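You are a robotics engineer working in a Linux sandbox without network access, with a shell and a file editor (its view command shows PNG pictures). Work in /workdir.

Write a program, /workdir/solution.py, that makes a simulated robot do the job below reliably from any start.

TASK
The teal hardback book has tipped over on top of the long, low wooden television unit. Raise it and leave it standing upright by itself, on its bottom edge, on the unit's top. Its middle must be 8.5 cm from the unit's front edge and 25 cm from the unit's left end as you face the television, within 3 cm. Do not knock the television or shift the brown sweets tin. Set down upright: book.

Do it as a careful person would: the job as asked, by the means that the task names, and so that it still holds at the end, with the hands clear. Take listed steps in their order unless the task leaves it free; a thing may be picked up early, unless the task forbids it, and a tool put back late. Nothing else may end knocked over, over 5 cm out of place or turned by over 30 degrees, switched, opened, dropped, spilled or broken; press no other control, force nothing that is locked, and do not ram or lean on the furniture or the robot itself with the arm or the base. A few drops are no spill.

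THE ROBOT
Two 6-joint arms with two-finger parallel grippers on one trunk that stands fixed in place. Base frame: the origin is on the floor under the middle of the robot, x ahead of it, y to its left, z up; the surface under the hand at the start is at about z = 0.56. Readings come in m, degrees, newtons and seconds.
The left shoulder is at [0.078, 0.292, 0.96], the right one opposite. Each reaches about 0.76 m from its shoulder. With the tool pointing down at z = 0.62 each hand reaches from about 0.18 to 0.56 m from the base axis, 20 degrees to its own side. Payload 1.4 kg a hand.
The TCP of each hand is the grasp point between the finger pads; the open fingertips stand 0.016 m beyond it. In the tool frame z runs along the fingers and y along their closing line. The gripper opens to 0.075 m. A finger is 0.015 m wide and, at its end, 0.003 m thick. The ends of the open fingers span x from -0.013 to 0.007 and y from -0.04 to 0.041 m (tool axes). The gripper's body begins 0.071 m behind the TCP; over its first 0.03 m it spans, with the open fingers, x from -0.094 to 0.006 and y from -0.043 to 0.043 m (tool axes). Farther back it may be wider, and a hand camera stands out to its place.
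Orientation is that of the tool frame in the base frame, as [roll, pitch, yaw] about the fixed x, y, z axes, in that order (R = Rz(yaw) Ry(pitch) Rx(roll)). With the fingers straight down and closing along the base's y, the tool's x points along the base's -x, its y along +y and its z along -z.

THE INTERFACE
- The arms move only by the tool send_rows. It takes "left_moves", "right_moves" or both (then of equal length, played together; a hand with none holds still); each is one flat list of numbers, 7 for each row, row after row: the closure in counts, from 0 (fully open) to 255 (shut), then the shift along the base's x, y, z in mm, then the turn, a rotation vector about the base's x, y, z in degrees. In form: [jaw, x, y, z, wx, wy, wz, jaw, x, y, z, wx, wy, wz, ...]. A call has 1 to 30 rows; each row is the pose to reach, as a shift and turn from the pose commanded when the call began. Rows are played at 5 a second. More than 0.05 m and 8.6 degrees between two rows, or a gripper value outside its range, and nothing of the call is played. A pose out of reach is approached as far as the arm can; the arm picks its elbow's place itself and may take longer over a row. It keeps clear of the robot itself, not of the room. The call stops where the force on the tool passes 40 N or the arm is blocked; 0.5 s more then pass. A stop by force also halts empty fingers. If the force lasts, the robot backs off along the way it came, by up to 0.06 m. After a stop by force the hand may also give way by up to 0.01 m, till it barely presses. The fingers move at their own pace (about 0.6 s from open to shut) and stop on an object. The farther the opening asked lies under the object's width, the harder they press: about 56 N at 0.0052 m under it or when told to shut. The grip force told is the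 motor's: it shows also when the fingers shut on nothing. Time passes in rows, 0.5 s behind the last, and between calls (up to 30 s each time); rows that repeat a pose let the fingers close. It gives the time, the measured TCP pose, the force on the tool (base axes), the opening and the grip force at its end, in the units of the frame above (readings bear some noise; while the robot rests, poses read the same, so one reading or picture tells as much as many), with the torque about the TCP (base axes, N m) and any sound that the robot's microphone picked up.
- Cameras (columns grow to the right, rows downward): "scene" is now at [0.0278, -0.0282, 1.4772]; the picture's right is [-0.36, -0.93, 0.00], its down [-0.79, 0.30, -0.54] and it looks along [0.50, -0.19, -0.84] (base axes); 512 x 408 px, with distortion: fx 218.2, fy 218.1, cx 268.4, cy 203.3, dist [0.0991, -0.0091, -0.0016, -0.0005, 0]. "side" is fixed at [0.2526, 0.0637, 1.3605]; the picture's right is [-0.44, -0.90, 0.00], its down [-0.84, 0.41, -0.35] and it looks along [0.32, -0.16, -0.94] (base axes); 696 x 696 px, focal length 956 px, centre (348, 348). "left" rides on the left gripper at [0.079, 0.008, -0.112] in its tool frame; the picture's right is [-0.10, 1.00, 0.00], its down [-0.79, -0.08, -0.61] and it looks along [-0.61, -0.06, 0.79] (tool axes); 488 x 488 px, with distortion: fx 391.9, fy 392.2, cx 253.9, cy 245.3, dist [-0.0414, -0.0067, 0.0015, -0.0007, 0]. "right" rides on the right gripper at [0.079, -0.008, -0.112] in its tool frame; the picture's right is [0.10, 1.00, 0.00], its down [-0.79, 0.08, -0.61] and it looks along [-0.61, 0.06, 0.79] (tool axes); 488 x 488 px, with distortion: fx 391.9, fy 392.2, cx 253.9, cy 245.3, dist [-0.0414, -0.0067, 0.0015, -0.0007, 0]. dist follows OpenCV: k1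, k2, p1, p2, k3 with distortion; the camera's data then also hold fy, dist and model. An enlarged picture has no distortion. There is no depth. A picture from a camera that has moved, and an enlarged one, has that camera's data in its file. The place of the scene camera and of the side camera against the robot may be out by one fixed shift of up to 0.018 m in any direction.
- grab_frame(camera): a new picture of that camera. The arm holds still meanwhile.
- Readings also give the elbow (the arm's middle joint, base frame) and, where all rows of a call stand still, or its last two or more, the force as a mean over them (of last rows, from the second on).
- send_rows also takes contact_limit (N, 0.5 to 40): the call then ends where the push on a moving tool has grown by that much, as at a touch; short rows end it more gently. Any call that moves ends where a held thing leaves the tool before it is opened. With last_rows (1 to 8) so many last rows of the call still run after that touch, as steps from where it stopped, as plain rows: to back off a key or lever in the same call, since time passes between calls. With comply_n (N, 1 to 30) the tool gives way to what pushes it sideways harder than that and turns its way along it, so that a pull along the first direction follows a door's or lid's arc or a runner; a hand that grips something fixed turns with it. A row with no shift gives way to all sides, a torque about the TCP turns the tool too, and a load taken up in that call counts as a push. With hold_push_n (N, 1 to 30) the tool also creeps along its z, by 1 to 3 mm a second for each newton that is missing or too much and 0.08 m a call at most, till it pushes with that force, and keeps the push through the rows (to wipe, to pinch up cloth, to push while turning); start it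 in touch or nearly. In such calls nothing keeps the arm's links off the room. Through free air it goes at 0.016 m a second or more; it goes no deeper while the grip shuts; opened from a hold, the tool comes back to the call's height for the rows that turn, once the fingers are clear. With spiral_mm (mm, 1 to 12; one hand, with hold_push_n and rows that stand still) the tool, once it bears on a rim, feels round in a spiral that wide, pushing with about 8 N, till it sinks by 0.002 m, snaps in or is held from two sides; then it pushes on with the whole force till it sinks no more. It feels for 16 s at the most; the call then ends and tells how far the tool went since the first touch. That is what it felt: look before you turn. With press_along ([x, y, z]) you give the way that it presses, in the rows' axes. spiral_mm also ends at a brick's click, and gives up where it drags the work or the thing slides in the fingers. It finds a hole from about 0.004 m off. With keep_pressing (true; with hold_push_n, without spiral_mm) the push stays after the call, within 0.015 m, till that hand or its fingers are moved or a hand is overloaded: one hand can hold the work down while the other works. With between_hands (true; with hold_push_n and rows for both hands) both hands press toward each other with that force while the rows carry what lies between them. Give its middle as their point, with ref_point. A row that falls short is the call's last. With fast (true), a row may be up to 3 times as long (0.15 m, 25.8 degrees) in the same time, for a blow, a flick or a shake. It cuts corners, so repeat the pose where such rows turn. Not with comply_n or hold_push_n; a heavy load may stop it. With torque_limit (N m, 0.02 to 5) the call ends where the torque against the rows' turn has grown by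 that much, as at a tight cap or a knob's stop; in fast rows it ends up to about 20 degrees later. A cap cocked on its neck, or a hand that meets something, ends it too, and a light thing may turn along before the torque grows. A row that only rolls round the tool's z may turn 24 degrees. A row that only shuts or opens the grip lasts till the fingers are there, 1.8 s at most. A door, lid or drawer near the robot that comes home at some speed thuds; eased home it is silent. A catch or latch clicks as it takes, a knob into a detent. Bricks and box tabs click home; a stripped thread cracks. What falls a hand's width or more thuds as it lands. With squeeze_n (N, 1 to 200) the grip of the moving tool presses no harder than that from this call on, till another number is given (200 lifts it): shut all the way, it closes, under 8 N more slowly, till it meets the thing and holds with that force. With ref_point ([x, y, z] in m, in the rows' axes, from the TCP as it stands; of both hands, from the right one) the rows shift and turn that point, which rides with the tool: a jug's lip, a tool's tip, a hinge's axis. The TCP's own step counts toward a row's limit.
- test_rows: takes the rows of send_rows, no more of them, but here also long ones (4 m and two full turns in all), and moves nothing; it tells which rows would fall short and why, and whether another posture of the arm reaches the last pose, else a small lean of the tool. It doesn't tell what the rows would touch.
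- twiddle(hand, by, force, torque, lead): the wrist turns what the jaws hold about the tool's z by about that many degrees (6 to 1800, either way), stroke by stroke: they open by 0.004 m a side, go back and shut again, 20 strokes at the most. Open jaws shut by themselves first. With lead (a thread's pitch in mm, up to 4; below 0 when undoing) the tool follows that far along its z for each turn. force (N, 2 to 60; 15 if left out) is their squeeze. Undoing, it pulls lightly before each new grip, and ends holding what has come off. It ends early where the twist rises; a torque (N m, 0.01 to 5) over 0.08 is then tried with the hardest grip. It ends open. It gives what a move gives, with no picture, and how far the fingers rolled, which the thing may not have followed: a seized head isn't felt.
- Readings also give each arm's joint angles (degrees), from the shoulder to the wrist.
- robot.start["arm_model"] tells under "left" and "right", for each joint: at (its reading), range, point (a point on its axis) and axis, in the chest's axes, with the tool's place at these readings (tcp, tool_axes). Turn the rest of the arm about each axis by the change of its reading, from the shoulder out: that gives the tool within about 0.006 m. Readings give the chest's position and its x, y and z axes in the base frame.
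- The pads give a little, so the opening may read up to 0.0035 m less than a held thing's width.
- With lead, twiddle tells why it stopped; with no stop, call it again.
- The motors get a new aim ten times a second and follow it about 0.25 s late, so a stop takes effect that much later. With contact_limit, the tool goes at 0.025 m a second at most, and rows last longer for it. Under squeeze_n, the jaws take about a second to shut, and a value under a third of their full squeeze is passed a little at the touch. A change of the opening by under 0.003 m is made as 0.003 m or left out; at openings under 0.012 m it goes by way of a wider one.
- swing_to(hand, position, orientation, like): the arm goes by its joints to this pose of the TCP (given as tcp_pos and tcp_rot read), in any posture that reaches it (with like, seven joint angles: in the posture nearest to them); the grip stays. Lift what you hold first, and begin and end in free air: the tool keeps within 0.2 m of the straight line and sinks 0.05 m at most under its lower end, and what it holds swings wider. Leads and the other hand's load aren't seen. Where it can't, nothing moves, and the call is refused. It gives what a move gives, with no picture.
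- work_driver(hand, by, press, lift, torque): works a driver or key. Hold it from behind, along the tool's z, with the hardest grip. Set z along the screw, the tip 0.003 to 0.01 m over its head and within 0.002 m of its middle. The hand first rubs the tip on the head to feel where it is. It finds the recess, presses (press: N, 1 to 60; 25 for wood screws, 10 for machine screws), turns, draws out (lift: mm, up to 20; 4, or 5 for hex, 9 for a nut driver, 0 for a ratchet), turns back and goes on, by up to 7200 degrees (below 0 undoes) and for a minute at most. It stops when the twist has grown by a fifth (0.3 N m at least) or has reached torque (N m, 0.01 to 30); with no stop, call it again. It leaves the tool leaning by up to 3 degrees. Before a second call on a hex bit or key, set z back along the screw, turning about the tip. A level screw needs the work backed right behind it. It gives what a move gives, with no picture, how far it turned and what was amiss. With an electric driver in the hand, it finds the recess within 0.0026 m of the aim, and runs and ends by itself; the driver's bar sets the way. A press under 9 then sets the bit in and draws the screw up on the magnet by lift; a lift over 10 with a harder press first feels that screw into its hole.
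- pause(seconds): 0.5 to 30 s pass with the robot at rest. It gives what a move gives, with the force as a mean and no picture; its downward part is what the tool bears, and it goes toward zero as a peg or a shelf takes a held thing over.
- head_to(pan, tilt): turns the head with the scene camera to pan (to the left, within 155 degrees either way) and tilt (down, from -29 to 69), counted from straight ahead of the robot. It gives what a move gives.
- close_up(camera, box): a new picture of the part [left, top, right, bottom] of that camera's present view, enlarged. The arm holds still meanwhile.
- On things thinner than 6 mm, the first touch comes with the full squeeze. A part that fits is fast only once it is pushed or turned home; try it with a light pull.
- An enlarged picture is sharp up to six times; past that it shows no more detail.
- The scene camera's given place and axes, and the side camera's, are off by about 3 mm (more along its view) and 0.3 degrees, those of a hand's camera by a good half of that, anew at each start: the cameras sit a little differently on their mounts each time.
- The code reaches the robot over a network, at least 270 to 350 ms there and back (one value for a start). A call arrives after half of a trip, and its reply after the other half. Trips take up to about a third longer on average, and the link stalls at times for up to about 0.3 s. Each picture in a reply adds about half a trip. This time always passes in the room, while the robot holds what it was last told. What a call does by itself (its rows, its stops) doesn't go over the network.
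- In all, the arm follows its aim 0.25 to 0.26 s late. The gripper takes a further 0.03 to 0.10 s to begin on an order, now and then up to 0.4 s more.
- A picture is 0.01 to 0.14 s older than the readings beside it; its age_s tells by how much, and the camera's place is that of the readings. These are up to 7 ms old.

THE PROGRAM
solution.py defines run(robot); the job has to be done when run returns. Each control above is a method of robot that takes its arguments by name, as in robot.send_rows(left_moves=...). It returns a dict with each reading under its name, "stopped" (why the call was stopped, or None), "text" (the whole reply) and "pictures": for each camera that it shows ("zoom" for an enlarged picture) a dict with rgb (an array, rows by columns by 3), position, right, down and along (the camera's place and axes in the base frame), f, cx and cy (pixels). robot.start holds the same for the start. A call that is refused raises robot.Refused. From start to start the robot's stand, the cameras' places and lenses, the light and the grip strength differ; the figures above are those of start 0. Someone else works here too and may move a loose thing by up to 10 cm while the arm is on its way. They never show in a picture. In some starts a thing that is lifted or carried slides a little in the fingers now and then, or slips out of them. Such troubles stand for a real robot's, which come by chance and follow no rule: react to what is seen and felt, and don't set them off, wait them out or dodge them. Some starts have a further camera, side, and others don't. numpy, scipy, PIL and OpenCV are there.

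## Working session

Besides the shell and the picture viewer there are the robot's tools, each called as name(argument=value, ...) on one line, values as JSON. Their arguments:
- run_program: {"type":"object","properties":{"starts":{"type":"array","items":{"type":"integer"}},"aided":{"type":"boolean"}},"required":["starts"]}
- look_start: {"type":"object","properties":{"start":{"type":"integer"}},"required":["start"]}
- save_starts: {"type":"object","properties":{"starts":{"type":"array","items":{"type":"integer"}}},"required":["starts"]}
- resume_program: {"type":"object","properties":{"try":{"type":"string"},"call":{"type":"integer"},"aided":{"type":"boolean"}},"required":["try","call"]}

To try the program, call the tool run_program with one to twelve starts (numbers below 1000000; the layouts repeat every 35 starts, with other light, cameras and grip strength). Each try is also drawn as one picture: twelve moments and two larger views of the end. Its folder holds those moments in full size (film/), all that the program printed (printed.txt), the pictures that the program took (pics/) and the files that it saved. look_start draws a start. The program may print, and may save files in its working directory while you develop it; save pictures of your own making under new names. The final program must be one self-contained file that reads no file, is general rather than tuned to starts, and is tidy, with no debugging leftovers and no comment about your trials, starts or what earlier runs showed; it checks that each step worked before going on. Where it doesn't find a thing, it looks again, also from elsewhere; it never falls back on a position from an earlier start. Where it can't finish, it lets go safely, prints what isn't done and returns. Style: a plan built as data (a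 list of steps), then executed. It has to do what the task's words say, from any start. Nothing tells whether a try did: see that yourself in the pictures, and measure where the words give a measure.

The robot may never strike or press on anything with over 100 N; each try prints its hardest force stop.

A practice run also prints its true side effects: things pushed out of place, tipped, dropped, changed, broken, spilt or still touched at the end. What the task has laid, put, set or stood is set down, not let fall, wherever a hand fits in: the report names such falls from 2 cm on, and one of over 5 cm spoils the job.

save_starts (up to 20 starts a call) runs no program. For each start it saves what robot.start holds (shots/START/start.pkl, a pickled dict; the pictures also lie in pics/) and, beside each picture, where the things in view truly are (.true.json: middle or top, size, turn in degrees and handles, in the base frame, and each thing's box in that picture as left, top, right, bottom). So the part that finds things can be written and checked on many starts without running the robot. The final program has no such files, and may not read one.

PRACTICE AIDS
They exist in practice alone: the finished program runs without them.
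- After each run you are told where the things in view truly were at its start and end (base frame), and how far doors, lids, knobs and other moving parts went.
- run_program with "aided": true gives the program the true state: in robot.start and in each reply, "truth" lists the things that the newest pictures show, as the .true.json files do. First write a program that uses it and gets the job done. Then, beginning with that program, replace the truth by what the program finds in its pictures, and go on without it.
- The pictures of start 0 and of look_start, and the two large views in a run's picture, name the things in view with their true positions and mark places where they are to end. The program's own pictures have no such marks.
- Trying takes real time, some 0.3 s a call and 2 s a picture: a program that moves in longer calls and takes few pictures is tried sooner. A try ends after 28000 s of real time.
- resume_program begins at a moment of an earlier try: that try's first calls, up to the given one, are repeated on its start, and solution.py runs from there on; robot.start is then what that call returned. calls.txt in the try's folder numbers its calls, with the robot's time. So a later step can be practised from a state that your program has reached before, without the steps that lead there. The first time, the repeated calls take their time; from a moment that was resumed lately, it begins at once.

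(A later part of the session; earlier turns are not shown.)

```bash
cd /workdir/dev; cat build.sh; wc -l p*.py; cat p0_head.py p3_arm.py p4_plan.py
```

```text
#!/bin/sh
cd /workdir/dev
if [ "$1" = final ]; then cat p[0-8]_*.py > ../solution.py; else cat p[0-9]_*.py > ../solution.py; fi
python3 -m py_compile ../solution.py && wc -l ../solution.py; rm -rf ../__pycache__
   79 p0_head.py
  227 p1_vision.py
  139 p2_room.py
  238 p3_arm.py
  235 p4_plan.py
  146 p5_motion.py
  367 p6_job.py
   75 p9_debug.py
 1506 total
"""Stand the fallen teal book upright at its place on the television unit.

Frames: a pose is a 4 x 4 matrix in the base frame.  The book's own axes are x from spine to
fore-edge, y from bottom to top and z out of the front cover.  The unit's frame has its origin
at the front left corner of the top, x along the front edge and y towards the wall.
"""
import itertools
from contextlib import suppress
from dataclasses import dataclass
from functools import cache

import cv2
import numpy as np
from scipy.optimize import minimize
from scipy.spatial.transform import Rotation

RIM = 0.01                                # from the seam over the doors to where the flat top begins
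PLACE = np.array([0.25, 0.085 + RIM])     # the book's middle, from the left end and the seam
TOLERANCE = 0.03
TOP_HEIGHT = 0.56                         # rough height of the unit's top
HALF = np.array([0.08, 0.1175, 0.016])    # half the book's width, height and thickness
BOARD, SQUARE, ROUND = 0.0025, 0.003, 0.004   # cover thickness, its lap over the pages, the spine's bulge
TIN = np.array([0.1, 0.075, 0.035])       # the tin's size
SCREEN_FOOT = 0.07                        # how high above the top the television's picture begins
CORNERS = HALF * np.array(list(itertools.product((-1, 1), repeat=3)))
X, Y, Z = np.eye(3)


class Trouble(Exception):
    """A step did not work."""


# ---------------------------------------------------------------- geometry

def unit(v):
    return np.asarray(v, float) / np.linalg.norm(v)


def turn(vector):
    """Rotation matrix of a rotation vector in degrees."""
    return Rotation.from_rotvec(vector, degrees=True).as_matrix()


def turn_of(matrix):
    return Rotation.from_matrix(matrix[:3, :3]).as_rotvec(degrees=True)


def angle(a, b):
    return np.degrees(np.arccos(np.clip(unit(a) @ unit(b), -1, 1)))


def pose(rotation=np.eye(3), position=(0, 0, 0)):
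    result = np.eye(4)
    result[:3, :3], result[:3, 3] = rotation, position
    return result


def inverse(T):
    return pose(T[:3, :3].T, -T[:3, :3].T @ T[:3, 3])


def carry(T, points):
    return np.asarray(points) @ T[:3, :3].T + T[:3, 3]


def nudged(T, shift=(0, 0, 0), spin=(0, 0, 0)):
    """The pose shifted, and turned about its own origin, in the base's axes."""
    return pose(turn(spin) @ T[:3, :3], T[:3, 3] + shift)


def gap(A, B):
    """The shift and the turn that take pose A to pose B."""
    return B[:3, 3] - A[:3, 3], turn_of(B[:3, :3] @ A[:3, :3].T)


def apart(A, B):
    return tuple(np.linalg.norm(part) for part in gap(A, B))


# ---------------------------------------------------------------- the arms' shape and reach

LOW, HIGH = np.array([-148, -88, 18, -88, 2, -118.]), np.array([173, 118, 175, 88, 178, 118.])
UPPER, FORE, WRIST, TOOL = 0.264, np.array([0.245, 0, 0.06]), 0.074, np.array([0.044, 0, 0.1663])
GIVE = np.array([0.72, 0.8, 0.88, 5.6, 6, 5.7])       # degrees per N m by which the motors yield
FLEX = np.array([0, 0.25, 0.3, 0, 0, 0])              # and by which the joints yield beyond their readings
FRICTION = np.array([0.1, 0.6, 0.4, 0.3, 0.25, 0.25])  # degrees by which a moving joint trails
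SLACK = 0.004                                         # how far the hand comes inward as it sets a load down
WEIGHT = 7.0                                          # the book's, in N
OPENING, TIP = 0.075, np.array([-0.002, 0, 0.016])    # the jaws' widest; the fingertips in the tool's axes
HAND_BALLS = np.array([[-0.02, 0.05, -0.055, 0.024], [-0.02, -0.05, -0.055, 0.024], [-0.065, 0.055, -0.07, 0.025],
                       [-0.065, -0.055, -0.07, 0.025], [-0.015, 0.025, -0.088, 0.024], [-0.015, -0.025, -0.088, 0.024],
                       [-0.075, 0, -0.095, 0.03], [-0.044, 0, -0.125, 0.036], [-0.044, 0, -0.17, 0.036],
                       [0.03, 0, -0.12, 0.014], [0.083, 0, -0.117, 0.022]])     # x, y, z, radius in the tool's axes
PADS = np.array([[np.interp(z, [-0.06, 0, 0.016], edge), 0, z] for z in np.arange(16, -50, -1) / 1000
                 for edge in ([-0.045, -0.013, -0.007], [0.007, 0.007, 0.003])])   # the two edges of a finger's face
FINGERS = np.array([[x, side * (OPENING / 2 + y), z] for x, _, z in PADS if round(1000 * z) % 8 == 0
                    for side in (1, -1) for y in (0, np.interp(z, [-0.018, 0.016], [0.022, 0.003]))])


def mirror(hand):
    return 1 if hand == "right" else -1


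def shoulder(hand):
    return np.array([0.06, -0.3 * mirror(hand), 0.96])


def outward(hand, tool):
    """The level direction from the shoulder to the tool."""
    return unit((tool[:3, 3] - shoulder(hand)) * [1, 1, 0])


def about(axis, degrees):
    return turn(np.asarray(degrees)[..., None] * axis)


def chain(hand, q):
    """For rows of joint angles: the tool's poses, and balls (middles, radii) that cover arm and hand."""
    q, side = np.atleast_2d(q), mirror(hand)
    R = about(Z, side * q[:, 0])
    root = shoulder(hand) + 0.02 * R[:, :, 0]
    R = R @ about(Y, q[:, 1])
    elbow = root + UPPER * R[:, :, 2]
    R = R @ about(Y, q[:, 2] - 90)
    crook, wrist = elbow + R @ [0.04, 0, 0.06], elbow + R @ FORE
    R = R @ about(Y, q[:, 3])
    knuckle, motor = wrist + WRIST * R[:, :, 0], wrist + R @ [WRIST, 0, 0.06]
    R = R @ about(Z, side * (90 - q[:, 4])) @ about(X, side * q[:, 5]) @ turn(90 * Y)
    tools = np.tile(np.eye(4), (len(q), 1, 1))
    tools[:, :3, :3], tools[:, :3, 3] = R, knuckle + R @ TOOL
    links = [elbow, *(crook + (wrist - crook) * k for k in (0, 0.33, 0.66, 1)), motor]
    middles = np.concatenate([np.stack(links, 1), carry_all(tools, HAND_BALLS[:, :3])], 1)
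    return tools, middles, np.array([0.06, 0.05, 0.04, 0.04, 0.048, 0.04, *HAND_BALLS[:, 3]])


def carry_all(poses, points):
    return points @ poses[:, :3, :3].transpose(0, 2, 1) + poses[:, None, :3, 3]


def joints_for(hand, tools):
    """Joint angles for tool poses, and how far they are from the arm's limits (degrees; 2 mm count as one)."""
    side, x, z = mirror(hand), tools[..., :3, 0], tools[..., :3, 2]
    knuckle = tools[..., :3, 3] - tools[..., :3, :3] @ TOOL - shoulder(hand)
    heading = np.arctan2(knuckle[..., 1], knuckle[..., 0])
    ahead = np.stack([np.cos(heading), np.sin(heading), 0 * heading], -1)
    across = np.cross(Z, ahead)
    dot = lambda a, b: (a * b).sum(-1)
    pitch = np.arctan2(-z[..., 2], dot(z, ahead))
    out, up = dot(knuckle, ahead) - 0.02 - WRIST * np.cos(pitch), knuckle[..., 2] + WRIST * np.sin(pitch)
    fore, span = np.linalg.norm(FORE), np.maximum(np.hypot(out, up), 0.02)
    corner = lambda a, b, c: np.degrees(np.arccos(np.clip((a * a + b * b - c * c) / (2 * a * b), -1, 1)))
    lift = 90 - np.degrees(np.arctan2(up, out)) - corner(UPPER, span, fore)
    bend = 180 - corner(UPPER, fore, span) + np.degrees(np.arctan2(FORE[2], FORE[0]))
    level = np.cross(across, np.cos(pitch)[..., None] * ahead - np.sin(pitch)[..., None] * Z)
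    q = np.stack([side * np.degrees(heading), lift, bend, (np.degrees(pitch) - lift - bend + 270) % 360 - 180,
                  90 - side * np.degrees(np.arcsin(np.clip(dot(z, across), -1, 1))),
                  side * np.degrees(np.arctan2(dot(x, np.cross(z, level)), dot(x, level)))], -1)
    spare = np.minimum(q - LOW + [0, 0, 90, 0, 0, 0], HIGH - q).min(-1)
    return q, np.minimum(spare, 500 * (UPPER + fore - span))


def torques(hand, q, point, force):
    """The joints' torques with which this point of the tool exerts the force."""
    places = lambda angles: carry_all(chain(hand, angles)[0], point[None])[:, 0]
    return np.stack([((places(q + 0.1 * joint) - places(q)) * force).sum(1) for joint in np.eye(6)], 1) / np.radians(0.1)


# ---------------------------------------------------------------- what is in the way

def box(frame, low, high):
    """An obstacle: the transform to its middle's axes, and its half size."""
    low, high = np.array(low, float), np.array(high, float)
    return inverse(frame @ pose(position=(low + high) / 2)), (high - low) / 2


def distance(obstacle, points):
    to_middle, half = obstacle
    beyond = np.abs(to_middle[:3, :3] @ points.reshape(-1, 3).T + to_middle[:3, 3:]) - half[:, None]
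    return (np.sqrt((np.maximum(beyond, 0) ** 2).sum(0)) + np.minimum(beyond.max(0), 0)).reshape(points.shape[:-1])


def clearance(obstacles, points):
    """How far the points are from the nearest obstacle, up to a metre."""
    return np.min([np.ones(points.shape[:-1]), *(distance(obstacle, points) for obstacle in obstacles)], axis=0)


def share_hidden(eye, points, middles, radii):
    """For each row of balls: the share of the points that they hide from the eye."""
    length = np.linalg.norm(points - eye, axis=1)
    run = (middles - eye) @ (points - eye).T / length
    crossed = ((middles - eye) ** 2).sum(-1, keepdims=True) - run ** 2 < radii[:, None] ** 2
    return (crossed & (run < length) & (run > 0)).any(1).mean(1)


KNOTS = 25      # postures along a path
BOOK_SKIN = np.array(list(itertools.product(*(np.linspace(-h, h, n) for h, n in zip(HALF, (7, 9, 2))))))
TRUNK = [box(np.eye(4), [-0.08, -0.41, 0.84], [0.16, 0.41, 0.9]), box(np.eye(4), [-0.12, -0.12, 0], [0.12, 0.12, 0.9]),
         box(np.eye(4), [-0.07, -0.05, 0.9], [0.03, 0.05, 1.55])]


class Room:
    """The unit and what stands on it and round it."""

    def __init__(self, frame, depth, screen, tin):
        self.frame, self.depth, self.screen, self.tin = frame, depth, screen, tin

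    def tins(self):
        return [] if self.tin is None else [box(self.frame, [*self.tin[0], 0], [*self.tin[1], TIN[2]])]

    def solids(self):
        """What the hand works close to: the unit with its doors and handles, and the tin."""
        return [box(self.frame, [0, -0.02, -0.6], [2, self.depth, 0]),
                box(self.frame, [0, -0.055, -0.6], [2, 0, -0.04])] + self.tins()

    def shunned(self):
        """What gets a wide berth: the television and its feet, the walls of the corner, and the robot's trunk."""
        left, front = self.screen
        return [box(self.frame, [left - 0.015, front - 0.005, 0], [2, front + 0.07, 0.5]),
                box(self.frame, [left + 0.06, front - 0.075, 0], [2, front + 0.1, 0.05]),
                box(self.frame, [-1, self.depth - 0.03, -0.6], [2, 2, 2]),
                box(self.frame, [-1, -2, -0.6], [-0.17, 2, 2])] + TRUNK

    def shifted(self, shift):
        return Room(nudged(self.frame, shift), self.depth, self.screen, self.tin)

    def standing(self, yaw):
        """The book upright at its place."""
        return self.frame @ pose(turn(yaw * Z) @ turn(90 * X), [*PLACE, HALF[1]])

    def local(self, points):
        return carry(inverse(self.frame), points)


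def arm_clearance(hand, q, obstacles):
    tools, middles, radii = chain(hand, q)
    return np.concatenate([clearance(obstacles, middles) - radii, clearance(obstacles, carry_all(tools, FINGERS[:8]))], 1)


def short_of(values, wanted):
    return (np.maximum(wanted - values, 0) ** 2).reshape(len(values), -1).sum(1)


def roomy_posture(hand, tool, room, book):
    """The joint angles that come nearest to the tool's pose while well clear of everything."""
    things = room.solids() + room.shunned() + [box(book, -HALF, HALF)]

    def cost(q):
        shift, spin = apart(chain(hand, q)[0][0], tool)
        return (shift / 0.02) ** 2 + (spin / 8) ** 2 + 1e5 * short_of(arm_clearance(hand, q, things), 0.04)[0]

    return minimize(cost, np.clip(joints_for(hand, tool)[0], LOW + 3, HIGH - 3), bounds=np.c_[LOW + 3, HIGH - 3]).x


def smooth_path(draft, penalty):
    """A short, smooth path of joint angles between the draft's ends that keeps penalty(rows of angles) small."""
    def whole(inner):
        return np.vstack([draft[0], inner.reshape(-1, 6), draft[-1]])

    def cost(inner):
        path = whole(inner)
        steps, q = np.diff(path, axis=0), path[1:-1]
        tried = penalty(np.concatenate([q] + [q + 0.01 * joint for joint in np.eye(6)])).reshape(7, -1)
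        outside = np.maximum(q - HIGH + 7, 0) - np.maximum(LOW + [7, 7, 14, 7, 7, 7] - q, 0)
        slope = (tried[1:] - tried[0]).T / 0.01 + 2 * (steps[:-1] - steps[1:]) + 4 * outside
        return (steps ** 2).sum() + tried[0].sum() + 2 * (outside ** 2).sum(), slope.ravel()

    return whole(minimize(cost, draft[1:-1].ravel(), jac=True, method="L-BFGS-B", options={"maxiter": 150}).x)


def free_path(hand, start, end, room, book):
    """A path for the empty hand, or None."""
    solids = room.solids() + [box(book, -HALF, HALF)]
    ends = np.array([start, end])
    berths = [np.minimum(wanted, arm_clearance(hand, ends, things).min(0))
              for things, wanted in ((solids, 0.04), (room.shunned(), 0.06))]

    def penalty(q):
        return 4e5 * (short_of(arm_clearance(hand, q, solids), berths[0])
                      + short_of(arm_clearance(hand, q, room.shunned()), berths[1]))

    path = smooth_path(np.linspace(start, end, KNOTS), penalty)
    least = np.minimum(0.012, np.minimum(*berths) - 0.004)
    return path if (arm_clearance(hand, path, solids + room.shunned()) > least).all() else None


def carrying_path(hand, start, end, room, in_hand):
    """A path on which the book goes straight, stays low over the unit's top and touches nothing, or None."""
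    def books(q):
        return chain(hand, q)[0] @ in_hand

    first, last = books([start, end])
    shift, spin = gap(first, last)

    def penalty(q):
        skin = carry_all(books(q), BOOK_SKIN)
        stray = np.linalg.norm((skin.mean(1) - first[:3, 3] - shift / 2)[:, :2], axis=1)
        berth = clearance(room.shunned(), skin).min(1)
        spare = np.c_[room.local(skin.mean(1))[:, :2] - [0.12, 0.075], np.linalg.norm(shift[:2]) / 2 - stray,
                      0.05 - skin[..., 2].min(1) + room.frame[2, 3], berth - 0.07]
        return (4e5 * (short_of(arm_clearance(hand, q, room.solids()), 0.03)
                       + short_of(arm_clearance(hand, q, room.shunned()), 0.045)
                       + short_of(clearance(room.solids(), skin).min(1), 0.025)
                       + short_of(clearance(room.tins(), skin).min(1), 0.042) + short_of(berth, 0.042))
                + 5e4 * short_of(spare, 0))

    straight = [nudged(first, share * shift, share * spin) for share in np.linspace(0, 1, KNOTS)[1:-1]]
    raised = np.array([nudged(book, (room.frame[2, 3] + 0.045 - lowest(book)) * Z) for book in straight])
    for draft in np.vstack([start, joints_for(hand, raised @ inverse(in_hand))[0], end]), np.linspace(start, end, KNOTS):
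        path = smooth_path(draft, penalty)
        skin = carry_all(books(path[2:-2]), BOOK_SKIN)
        if (clearance(room.solids(), skin).min() > 0.005 and clearance(room.shunned(), skin).min() > 0.02
                and arm_clearance(hand, path[2:-2], room.solids() + room.shunned()).min() > 0.01
                and (path >= LOW).all() and (path <= HIGH).all()):
            return path
    return None


# ---------------------------------------------------------------- choosing the grasp

RUN_IN, HOVER = 0.055, 0.025     # the fingers' way in; the book's height before it is set down
WORST = 120                      # the cost from which a grasp isn't tried


@dataclass
class Grasp:
    hand: str
    held: np.ndarray       # the tool in the book's axes while it holds the book
    entry: np.ndarray      # the same with open jaws round the book, which may be askew to them
    yaw: float             # how the book is to stand at its place
    lean: float            # how far it leans as it is set down, to spare the arm's reach
    cost: float


def tight(margin, wanted):
    """A cost for too little of a margin: nothing from the wanted value on, and out of the question at none."""
    return np.where(margin > 0, 20 * np.maximum(1 - margin / wanted, 0) ** 2, np.inf)


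def hold_cost(held):
    """Grows with the force that the level book's weight pries the jaws with, and as the hand's body nears the book."""
    pads = carry(held, PADS)
    pads = pads[(np.abs(pads) < HALF).all(1)]
    levers = pads @ unit(pads.mean(0))
    prying = WEIGHT * (levers.min() / np.ptp(levers) + 0.5)
    body = distance(box(np.eye(4), -HALF, HALF), carry(held, HAND_BALLS[:, :3])) - HAND_BALLS[:, 3]
    return tight(32 - prying, 16) + tight(body.min(), 0.012) + (held[0, 3] / 0.025) ** 2


@cache
def holds():
    """Ways to hold the book by its top edge: along it, at a slant in its plane, either way round, more or less deep."""
    found = []
    for x, slant, way, depth in itertools.product(np.arange(-0.06, 0.061, 0.012), range(-60, 61, 6), (1, -1),
                                                  (0.0265, 0.0325, 0.0385)):
        z = turn(slant * Z) @ -Y
        found.append(pose(np.c_[np.cross(way * Z, z), way * Z, z], [x, HALF[1] - depth - TIP[2] * z[1], 0]))
    return np.array([held for held in found if np.isfinite(hold_cost(held))])


def backed_out(entries, length=RUN_IN):
    """The open hand outside the book's top edge, on a slope halfway between the covers' and the pads'."""
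    outside = entries.copy()
    outside[..., 1, 3] += length
    outside[..., 2, 3] -= length / 2 * entries[..., 1, 1] / entries[..., 2, 1]
    return outside


def leaning(book, lean):
    """The upright book tipped on its bottom edge; towards its front cover for a positive angle."""
    edge = pose(position=[0, -HALF[1], np.sign(lean) * HALF[2]])
    return book @ edge @ pose(turn(lean * X)) @ inverse(edge)


def placed(room, yaw, lean):
    """The upright book, a little to the near side of its place where the arm is short of reach."""
    return room.standing(yaw) @ pose(position=np.clip(lean / 2000, -0.01, 0.01) * Z)


def on_its_foot(book, lean, height):
    """Where a leaning book comes to stand when it is tipped upright on its bottom edge."""
    edge = np.array([0, -HALF[1], np.sign(lean) * HALF[2]])
    width = unit(book[:3, 0] * [1, 1, 0])
    upright = np.c_[width, Z, np.cross(width, Z)]
    return pose(upright, [*carry(book, edge)[:2], height] - upright @ edge)


def cage(held, skew):
    """The opening that leaves a little play round a book that is askew to the fingers."""
    skew, depth = np.radians(np.abs(skew)), HALF[1] - carry(held, TIP)[1]
    return 2 * HALF[2] / np.cos(skew) + (depth + 0.01) * np.tan(skew) + 0.005


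def letting_go(book, lean, held):
    """The tool at the upright book, still slanted as it was when the book leant."""
    tools = book @ held
    tools[..., :3, :3] = (leaning(book, lean) @ held)[..., :3, :3]
    return tools


def facing(book, eye):
    """How squarely the eye sees a cover: 0 when it sees the book edge on."""
    return abs(unit(eye - book[:3, 3]) @ book[:3, 2])


def placing_costs(hand, room, eye, ways):
    """For each way to hold the book: the least cost of standing it at its place, and the yaw and lean for that."""
    best = np.tile([np.inf, 0, 0], (len(ways), 1))
    for yaw, lean in itertools.product(range(0, 360, 10), range(0, 25, 4)):
        book = room.standing(yaw)
        lean *= np.sign((shoulder(hand) - book[:3, 3]) @ book[:3, 2])
        book = placed(room, yaw, lean)
        hovering, last = nudged(leaning(book, lean), HOVER * Z), letting_go(book, lean, ways)
        skin = carry(book, BOOK_SKIN)
        q, margin = joints_for(hand, hovering @ ways)
        for tools in (last, last @ pose(position=-RUN_IN * Z)):
            margin = np.minimum(margin, joints_for(hand, tools)[1])
        cost = (tight(margin - 2, 13) + abs(lean) / 4 + (lean / 7) ** 2
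                + tight(room.local(skin)[:, 1].min() + 0.01, 0.035)
                + tight(clearance(room.tins() + room.shunned(), skin).min(), 0.035)
                + tight(facing(book, eye), 0.45) + tight(facing(hovering, eye) - 0.1, 0.15))
        _, middles, radii = chain(hand, q)
        cost += (tight(clearance(room.shunned(), middles) - radii - 0.015, 0.04).max(1)
                 + 25 * share_hidden(eye, carry(hovering, BOOK_SKIN[::5]), middles, radii) ** 2)
        better = cost < best[:, 0]
        best[better, 0], best[better, 1:] = cost[better], (yaw, lean)
    return best.T


@cache
def ways_in():
    """The open hand askew round the book: which hold each pose leads to, the pose, and the cost of both.

    The hand is turned about the cover's edge that a pad then meets, as that edge keeps its place on the pad.
    """
    skews = [[pitch, 0, roll] for pitch in range(-30, 31, 5) for roll in range(-30, 31, 5) if np.hypot(pitch, roll) < 33]
    way, skew = np.repeat(np.arange(len(holds())), len(skews)), np.tile(skews, (len(holds()), 1))
    square, entries = holds()[way], holds()[way]
    entries[:, :3, :3] = square[:, :3, :3] @ turn(skew)
    edge = square[:, :3, 2] * ((HALF[1] - square[:, 1, 3]) / square[:, 1, 2])[:, None]
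    edge[:, 2] = HALF[2] * np.sign(entries[:, 2, 2])
    entries[:, :3, 3] += edge - np.einsum("nij,nkj,nk->ni", entries[:, :3, :3], square[:, :3, :3], edge)
    return way, entries, np.array([hold_cost(held) for held in holds()])[way] + (np.linalg.norm(skew, axis=1) / 7) ** 2


def jaw_room(entries, book, room):
    """The best shift of each entry along its closing line, and the room that the open fingers then have."""
    solids, cover, fingers = room.solids(), box(np.eye(4), -HALF, HALF), carry_all(entries, FINGERS)

    def spare(shift):
        moved = fingers + shift[:, None, None] * entries[:, None, :3, 1]
        return np.minimum(distance(cover, moved), clearance(solids, carry(book, moved))).min(1)

    shift = np.zeros(len(entries))
    for step in 0.01 / 2 ** np.arange(5):
        shift += step * np.sign(spare(shift + 0.0005) - spare(shift - 0.0005))
    return shift, spare(shift)


def entry_costs(hand, entries, book, room):
    """Centre each entry in the room that its fingers have, and tell the cost of how tight that is."""
    shift, spare = jaw_room(entries, book, room)
    entries[:, :3, 3] += shift[:, None] * entries[:, :3, 1]
    q, margin = joints_for(hand, book @ entries)
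    _, middles, radii = chain(hand, q)
    return (1.5 * tight(spare - 0.002, 0.011) + tight(margin, 2)
            + tight(arm_clearance(hand, q, room.shunned()).min(1) - 0.01, 0.04)
            + tight((clearance(room.solids(), middles) - radii).min(1) + 0.004, 0.024))


def best_grasp(book, room, placings, least=WORST):
    """The best grasp with which an arm both gets at the book and can stand it at its place, or None."""
    way, entries, holding = ways_in()
    best = None
    for hand, (placing, yaws, leans) in placings.items():
        margin = np.minimum(joints_for(hand, book @ entries)[1], joints_for(hand, book @ backed_out(entries))[1])
        cost = holding + placing[way] + tight(margin - 1, 12)
        for batch in np.array_split(np.argsort(cost), len(cost) // 500 + 1):
            if cost[batch[0]] >= least:
                break
            centred = entries[batch]
            total = cost[batch] + entry_costs(hand, centred, book, room)
            if total.min() < least:
                i, least = way[batch[total.argmin()]], total.min()
                best = Grasp(hand, holds()[i], centred[total.argmin()], yaws[i], leans[i], least)
    return best


# ---------------------------------------------------------------- sliding the book to where it can be grasped

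OVERHANG, PROPPED_OVERHANG = 0.066, 0.025     # how far a flat book is to pass the seam, and one that lies on the tin
BRINK = 0.035                                 # how far inside the seam the fingertips stop
PRESS, DRAG = 22.0, 9.5                       # the fingertips' push on the cover and along it, in N


def slide_for(book, room, placings, least):
    """The shift that brings the book's top edge over the unit's front, if its grasp then costs under `least`."""
    local, flat = inverse(room.frame) @ book, abs(book[2, 2]) > 0.995
    overhang = OVERHANG + 0.06 * abs(local[0, 1]) if flat else PROPPED_OVERHANG
    out = max(-overhang - carry(local, CORNERS)[:, 1].min(), 0.04 - local[1, 3])
    skin, things = carry(book, BOOK_SKIN), room.shunned() + (room.tins() if flat else [])
    best = None
    for along in (0, 0.045, 0.09, -0.045) if flat else (0,):
        shift = room.frame[:3, :3] @ [along, out, 0]
        passing = [clearance(things, skin + share * shift).min() for share in np.linspace(0, 1, 9)]
        if np.linalg.norm(shift) > 0.012 and min(passing) > min(passing[0] - 0.002, 0.015):
            grasp = best_grasp(nudged(book, shift), room, placings, least - 100 * abs(along))
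            if grasp:
                best, least = shift, grasp.cost + 100 * abs(along)
    return best


def run_left(book, room, tip, way):
    """How far fingertips may go this way and stay over the top, and on the cover even if the book doesn't follow."""
    runs = np.arange(0, 0.3, 0.002)
    spots = tip + np.outer(runs, way)
    on_cover = (np.abs(carry(inverse(book), spots)) < HALF - 0.01)[:, :2].all(1)
    return runs[np.argmin(on_cover & (room.local(spots)[:, 1] > BRINK))]


def best_stroke(book, room, shift):
    """The hand and its pose (book's axes) with which shut fingertips on the cover draw the book along, or None."""
    spots = carry(book, list(itertools.product((-0.05, -0.025, 0, 0.025, 0.05), np.arange(-0.08, 0.081, 0.02),
                                               [np.sign(book[2, 2]) * HALF[2]])))
    shares = np.clip((room.local(spots)[:, 1] - BRINK - 0.02) / max(-shift @ room.frame[:3, 1], 1e-3), 0, 1)
    askew, uphill = (spots - book[:3, 3]) @ np.cross(Z, unit(shift)), spots[:, 2] - spots[:, 2].min()
    stances = list(itertools.product(range(0, 360, 15), (135, 145, 155, 165, 175), range(-120, 121, 30)))
    rotations = Rotation.from_euler("ZYZ", stances, degrees=True).as_matrix()
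    spot, stance = np.repeat(np.arange(len(spots)), len(stances)), np.tile(np.arange(len(stances)), len(spots))
    tools = np.tile(np.eye(4), (len(spot), 1, 1))
    tools[:, :3, :3], tools[:, :3, 3] = rotations[stance], spots[spot] - rotations[stance] @ TIP
    ends = tools.copy()
    ends[:, :3, 3] += shares[spot, None] * shift
    leading = tools[:, :3, :3] @ (TOOL + TIP) @ unit(shift)      # fingertips that go ahead of the wrist tend to jam
    below = room.solids() + [box(book, -HALF, HALF)]
    best, least = None, 100
    for hand in ("left", "right"):
        q, margin = joints_for(hand, tools)
        cost = (tight(np.minimum(margin, joints_for(hand, ends)[1]) - 4, 20) + tight(shares[spot] - 0.15, 0.85)
                + (askew[spot] / 0.02) ** 2 + 1500 * uphill[spot] + 40 * (1 + tools[:, 2, 2])
                + tight(0.05 - leading, 0.07))
        for batch in np.array_split(np.argsort(cost), 40):
            if cost[batch[0]] >= least:
                break
            _, middles, radii = chain(hand, q[batch])
            total = (cost[batch] + tight((clearance(room.shunned(), middles) - radii).min(1) - 0.015, 0.05)
                     + tight((clearance(below, middles) - radii).min(1) - 0.005, 0.02))
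            if total.min() < least:
                i, least = batch[total.argmin()], total.min()
                best = hand, inverse(book) @ tools[i]
    return best
```

```bash
cd /workdir/dev; cat p5_motion.py
```

```text
# ---------------------------------------------------------------- moving and looking

FOLDED = np.array([24, -20, 120, 65, 90, 24.])               # joint angles with the hand drawn in
RAISED = np.array([24, -15, 65, -10, 90, 24.])               # and with it out of the head's view
FREE, LADEN, GENTLE = 0.022, 0.012, 0.006                    # metres a row
LIGHT, FIRM = 16, 200                                        # limits of the jaws' squeeze, in N
MOST_LEAD = 0.215                                            # how far the command may lead the tool, in m
NEAR, WIDE = 0.2, 0.42                                       # half the width of an enlargement, in focal lengths


class Arm:
    """One arm. Its joints are soft, so the pose that it is told is kept apart from the pose that it reads."""

    def __init__(self, robot, hand):
        self.robot, self.hand = robot, hand
        self.force, self.point = np.zeros(3), TIP      # the force that it is to exert, and with which point of the tool
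        self.read(robot.start)
        self.told = self.goal = self.q
        self.trim, self.opening, self.squeeze = np.zeros(6), OPENING, FIRM
        self.trail = []                                # the moves that retrace() undoes

    def read(self, reply):
        q = np.delete(reply[self.hand + "_joint angles"], 2)
        self.q = q - FLEX * torques(self.hand, q, self.point, self.force)[0]
        self.tool = chain(self.hand, self.q)[0][0]
        self.width = reply[self.hand + "_gripper_width"]

    def play(self, rows):
        """Send rows of six joint angles and an opening."""
        for part in np.split(rows, range(30, len(rows), 30)):
            start, *tools = chain(self.hand, np.vstack([self.told, part[:, :6]]))[0]
            moves = [[np.clip(255 * (1 - opening / OPENING), 0, 255), *(1000 * gap(start, tool)[0]), *gap(start, tool)[1]]
                     for tool, opening in zip(tools, part[:, 6])]
            reply = self.robot.send_rows(**{self.hand + "_moves": np.ravel(moves).tolist()}, squeeze_n=self.squeeze)
            if reply["stopped"]:
                self.force, self.trim = np.zeros(3), np.zeros(6)
                self.read(reply)
                self.told = self.goal = self.q
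                raise Trouble(f"the {self.hand} arm was {reply['stopped']}")
            self.read(reply)
            self.told, self.opening = part[-1, :6], part[-1, 6]

    def glide(self, table, pace):
        """Pass through such rows at an even pace, easing in and out."""
        table = np.vstack([[*self.told, self.opening], table])
        self.trail.append((table, pace, self.squeeze))
        tools = chain(self.hand, table[:, :6])[0]
        strides = np.max([*np.transpose([apart(a, b) for a, b in zip(tools, tools[1:])]) / [[1], [220]],
                          np.abs(np.diff(table[:, :6], axis=0)).max(1) / 220], axis=0) / pace
        along = np.r_[0, np.cumsum(strides + 1e-3)]
        count = int(along[-1]) + 3
        speeds = np.minimum(np.minimum(np.arange(count), np.arange(count)[::-1]) + 1, 3)
        self.play(np.array([np.interp(along[-1] * np.cumsum(speeds) / speeds.sum(), along, column) for column in table.T]).T)

    def follow(self, path, pace, force=None, openings=None):
        """Go through a path of joint angles, allowing for their give and friction; the force changes evenly on the way."""
        path = np.atleast_2d(path)
        forces = np.linspace(self.force, self.force if force is None else force, len(path) + 1)[1:]
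        sag = (GIVE + FLEX) * torques(self.hand, path, self.point, forces)
        lead = FRICTION * np.clip(np.diff(np.vstack([self.q, path]), axis=0) / 0.1, -1, 1)
        openings = np.broadcast_to(self.opening if openings is None else openings, len(path))
        self.goal, self.force = path[-1], forces[-1]
        self.glide(np.c_[np.clip(path + sag + lead + self.trim, LOW, HIGH), openings], pace)

    def retrace(self):
        """Go back along the trail, for as long as the jaws have the book between them."""
        for table, pace, squeeze in self.trail[::-1]:
            if self.width > HALF[2]:
                self.squeeze = squeeze
                self.glide(table[::-1], pace)

    def within_means(self, force):
        """The force, lessened if the command would have to lead the tool so far that the arm counts as blocked."""
        sag = GIVE * torques(self.hand, self.q, self.point, force)[0]
        return force * min(1, MOST_LEAD / apart(*chain(self.hand, [self.q, self.q + sag])[0])[0])

    def settle(self, times=3):
        """Tell the joints to go on by what they fall short."""
        for _ in range(times):
            shift, spin = apart(chain(self.hand, self.goal)[0][0], self.tool)
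            if shift < 0.0025 and spin < 0.8:
                return
            self.learn()
            self.follow(self.goal, GENTLE)

    def learn(self):
        self.trim = np.clip(self.trim + 0.8 * (self.goal - self.q), -4, 4)

    def travel(self, path, pace=FREE):
        """A long move from free air, after which the last posture's trim no longer holds."""
        self.trim = np.zeros(6)
        if not self.force.any() and np.abs(self.told - self.q).max() > 3:
            self.told = self.q      # a stop has shifted the robot's own record of the command
        self.follow(path, pace)

    def reach(self, tools):
        """The joint angles for tool poses that have to be within reach."""
        q, margin = joints_for(self.hand, np.array(tools))
        if np.min(margin) < -3:
            raise Trouble(f"the {self.hand} arm doesn't reach that far")
        return np.clip(q, LOW, HIGH)

    def line(self, tool, pace=GENTLE, force=None):
        """Move the tool straight to a pose."""
        shift, spin = gap(self.tool, tool)
        self.follow(self.reach([nudged(self.tool, k * shift, k * spin) for k in np.linspace(0, 1, 9)[1:]]), pace, force)

    def grip(self, opening, squeeze=FIRM):
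        self.squeeze = squeeze
        self.play(np.tile([*self.told, opening], (6, 1)))

    def is_parked(self):
        return np.abs(self.q - RAISED).max() < 8


class Head:
    """The head's camera, whose given place is put right by what a hand's camera sees."""

    def __init__(self, robot):
        self.robot, self.shift = robot, np.zeros(3)
        self.gains = self.view = None

    def turn_to(self, pan, tilt):
        self.robot.head_to(pan=float(np.clip(pan, -150, 150)), tilt=float(np.clip(tilt, 0, 68)))
        picture = self.robot.grab_frame(camera="scene")["pictures"]["scene"]
        self.gains = grey_gains(picture["rgb"])
        self.view = View(picture, self.gains, self.shift)

    def aim_at(self, point):
        x, y, z = point - self.view.position
        self.turn_to(np.degrees(np.arctan2(y, x)), np.degrees(np.arctan2(-z, np.hypot(x, y))))

    def enlarge(self, point, size):
        half = size * self.view.f * np.array([1, 0.8])
        middle = np.clip(self.view.project(point), half, self.view.rgb.shape[1::-1] - half)
        reply = self.robot.close_up(camera="scene", box=[int(edge) for edge in (*(middle - half), *(middle + half))])
        return View(reply["pictures"]["zoom"], self.gains, self.shift)

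    def teal_spot(self):
        """Where the largest teal patch in view lies at about the top's height, or None."""
        parts = BookPicture(self.view).parts
        if parts and parts[0].sum() > 60:
            return self.view.at_height(pixels_of(parts[0]).mean(0), TOP_HEIGHT + 0.06)
        return None
```

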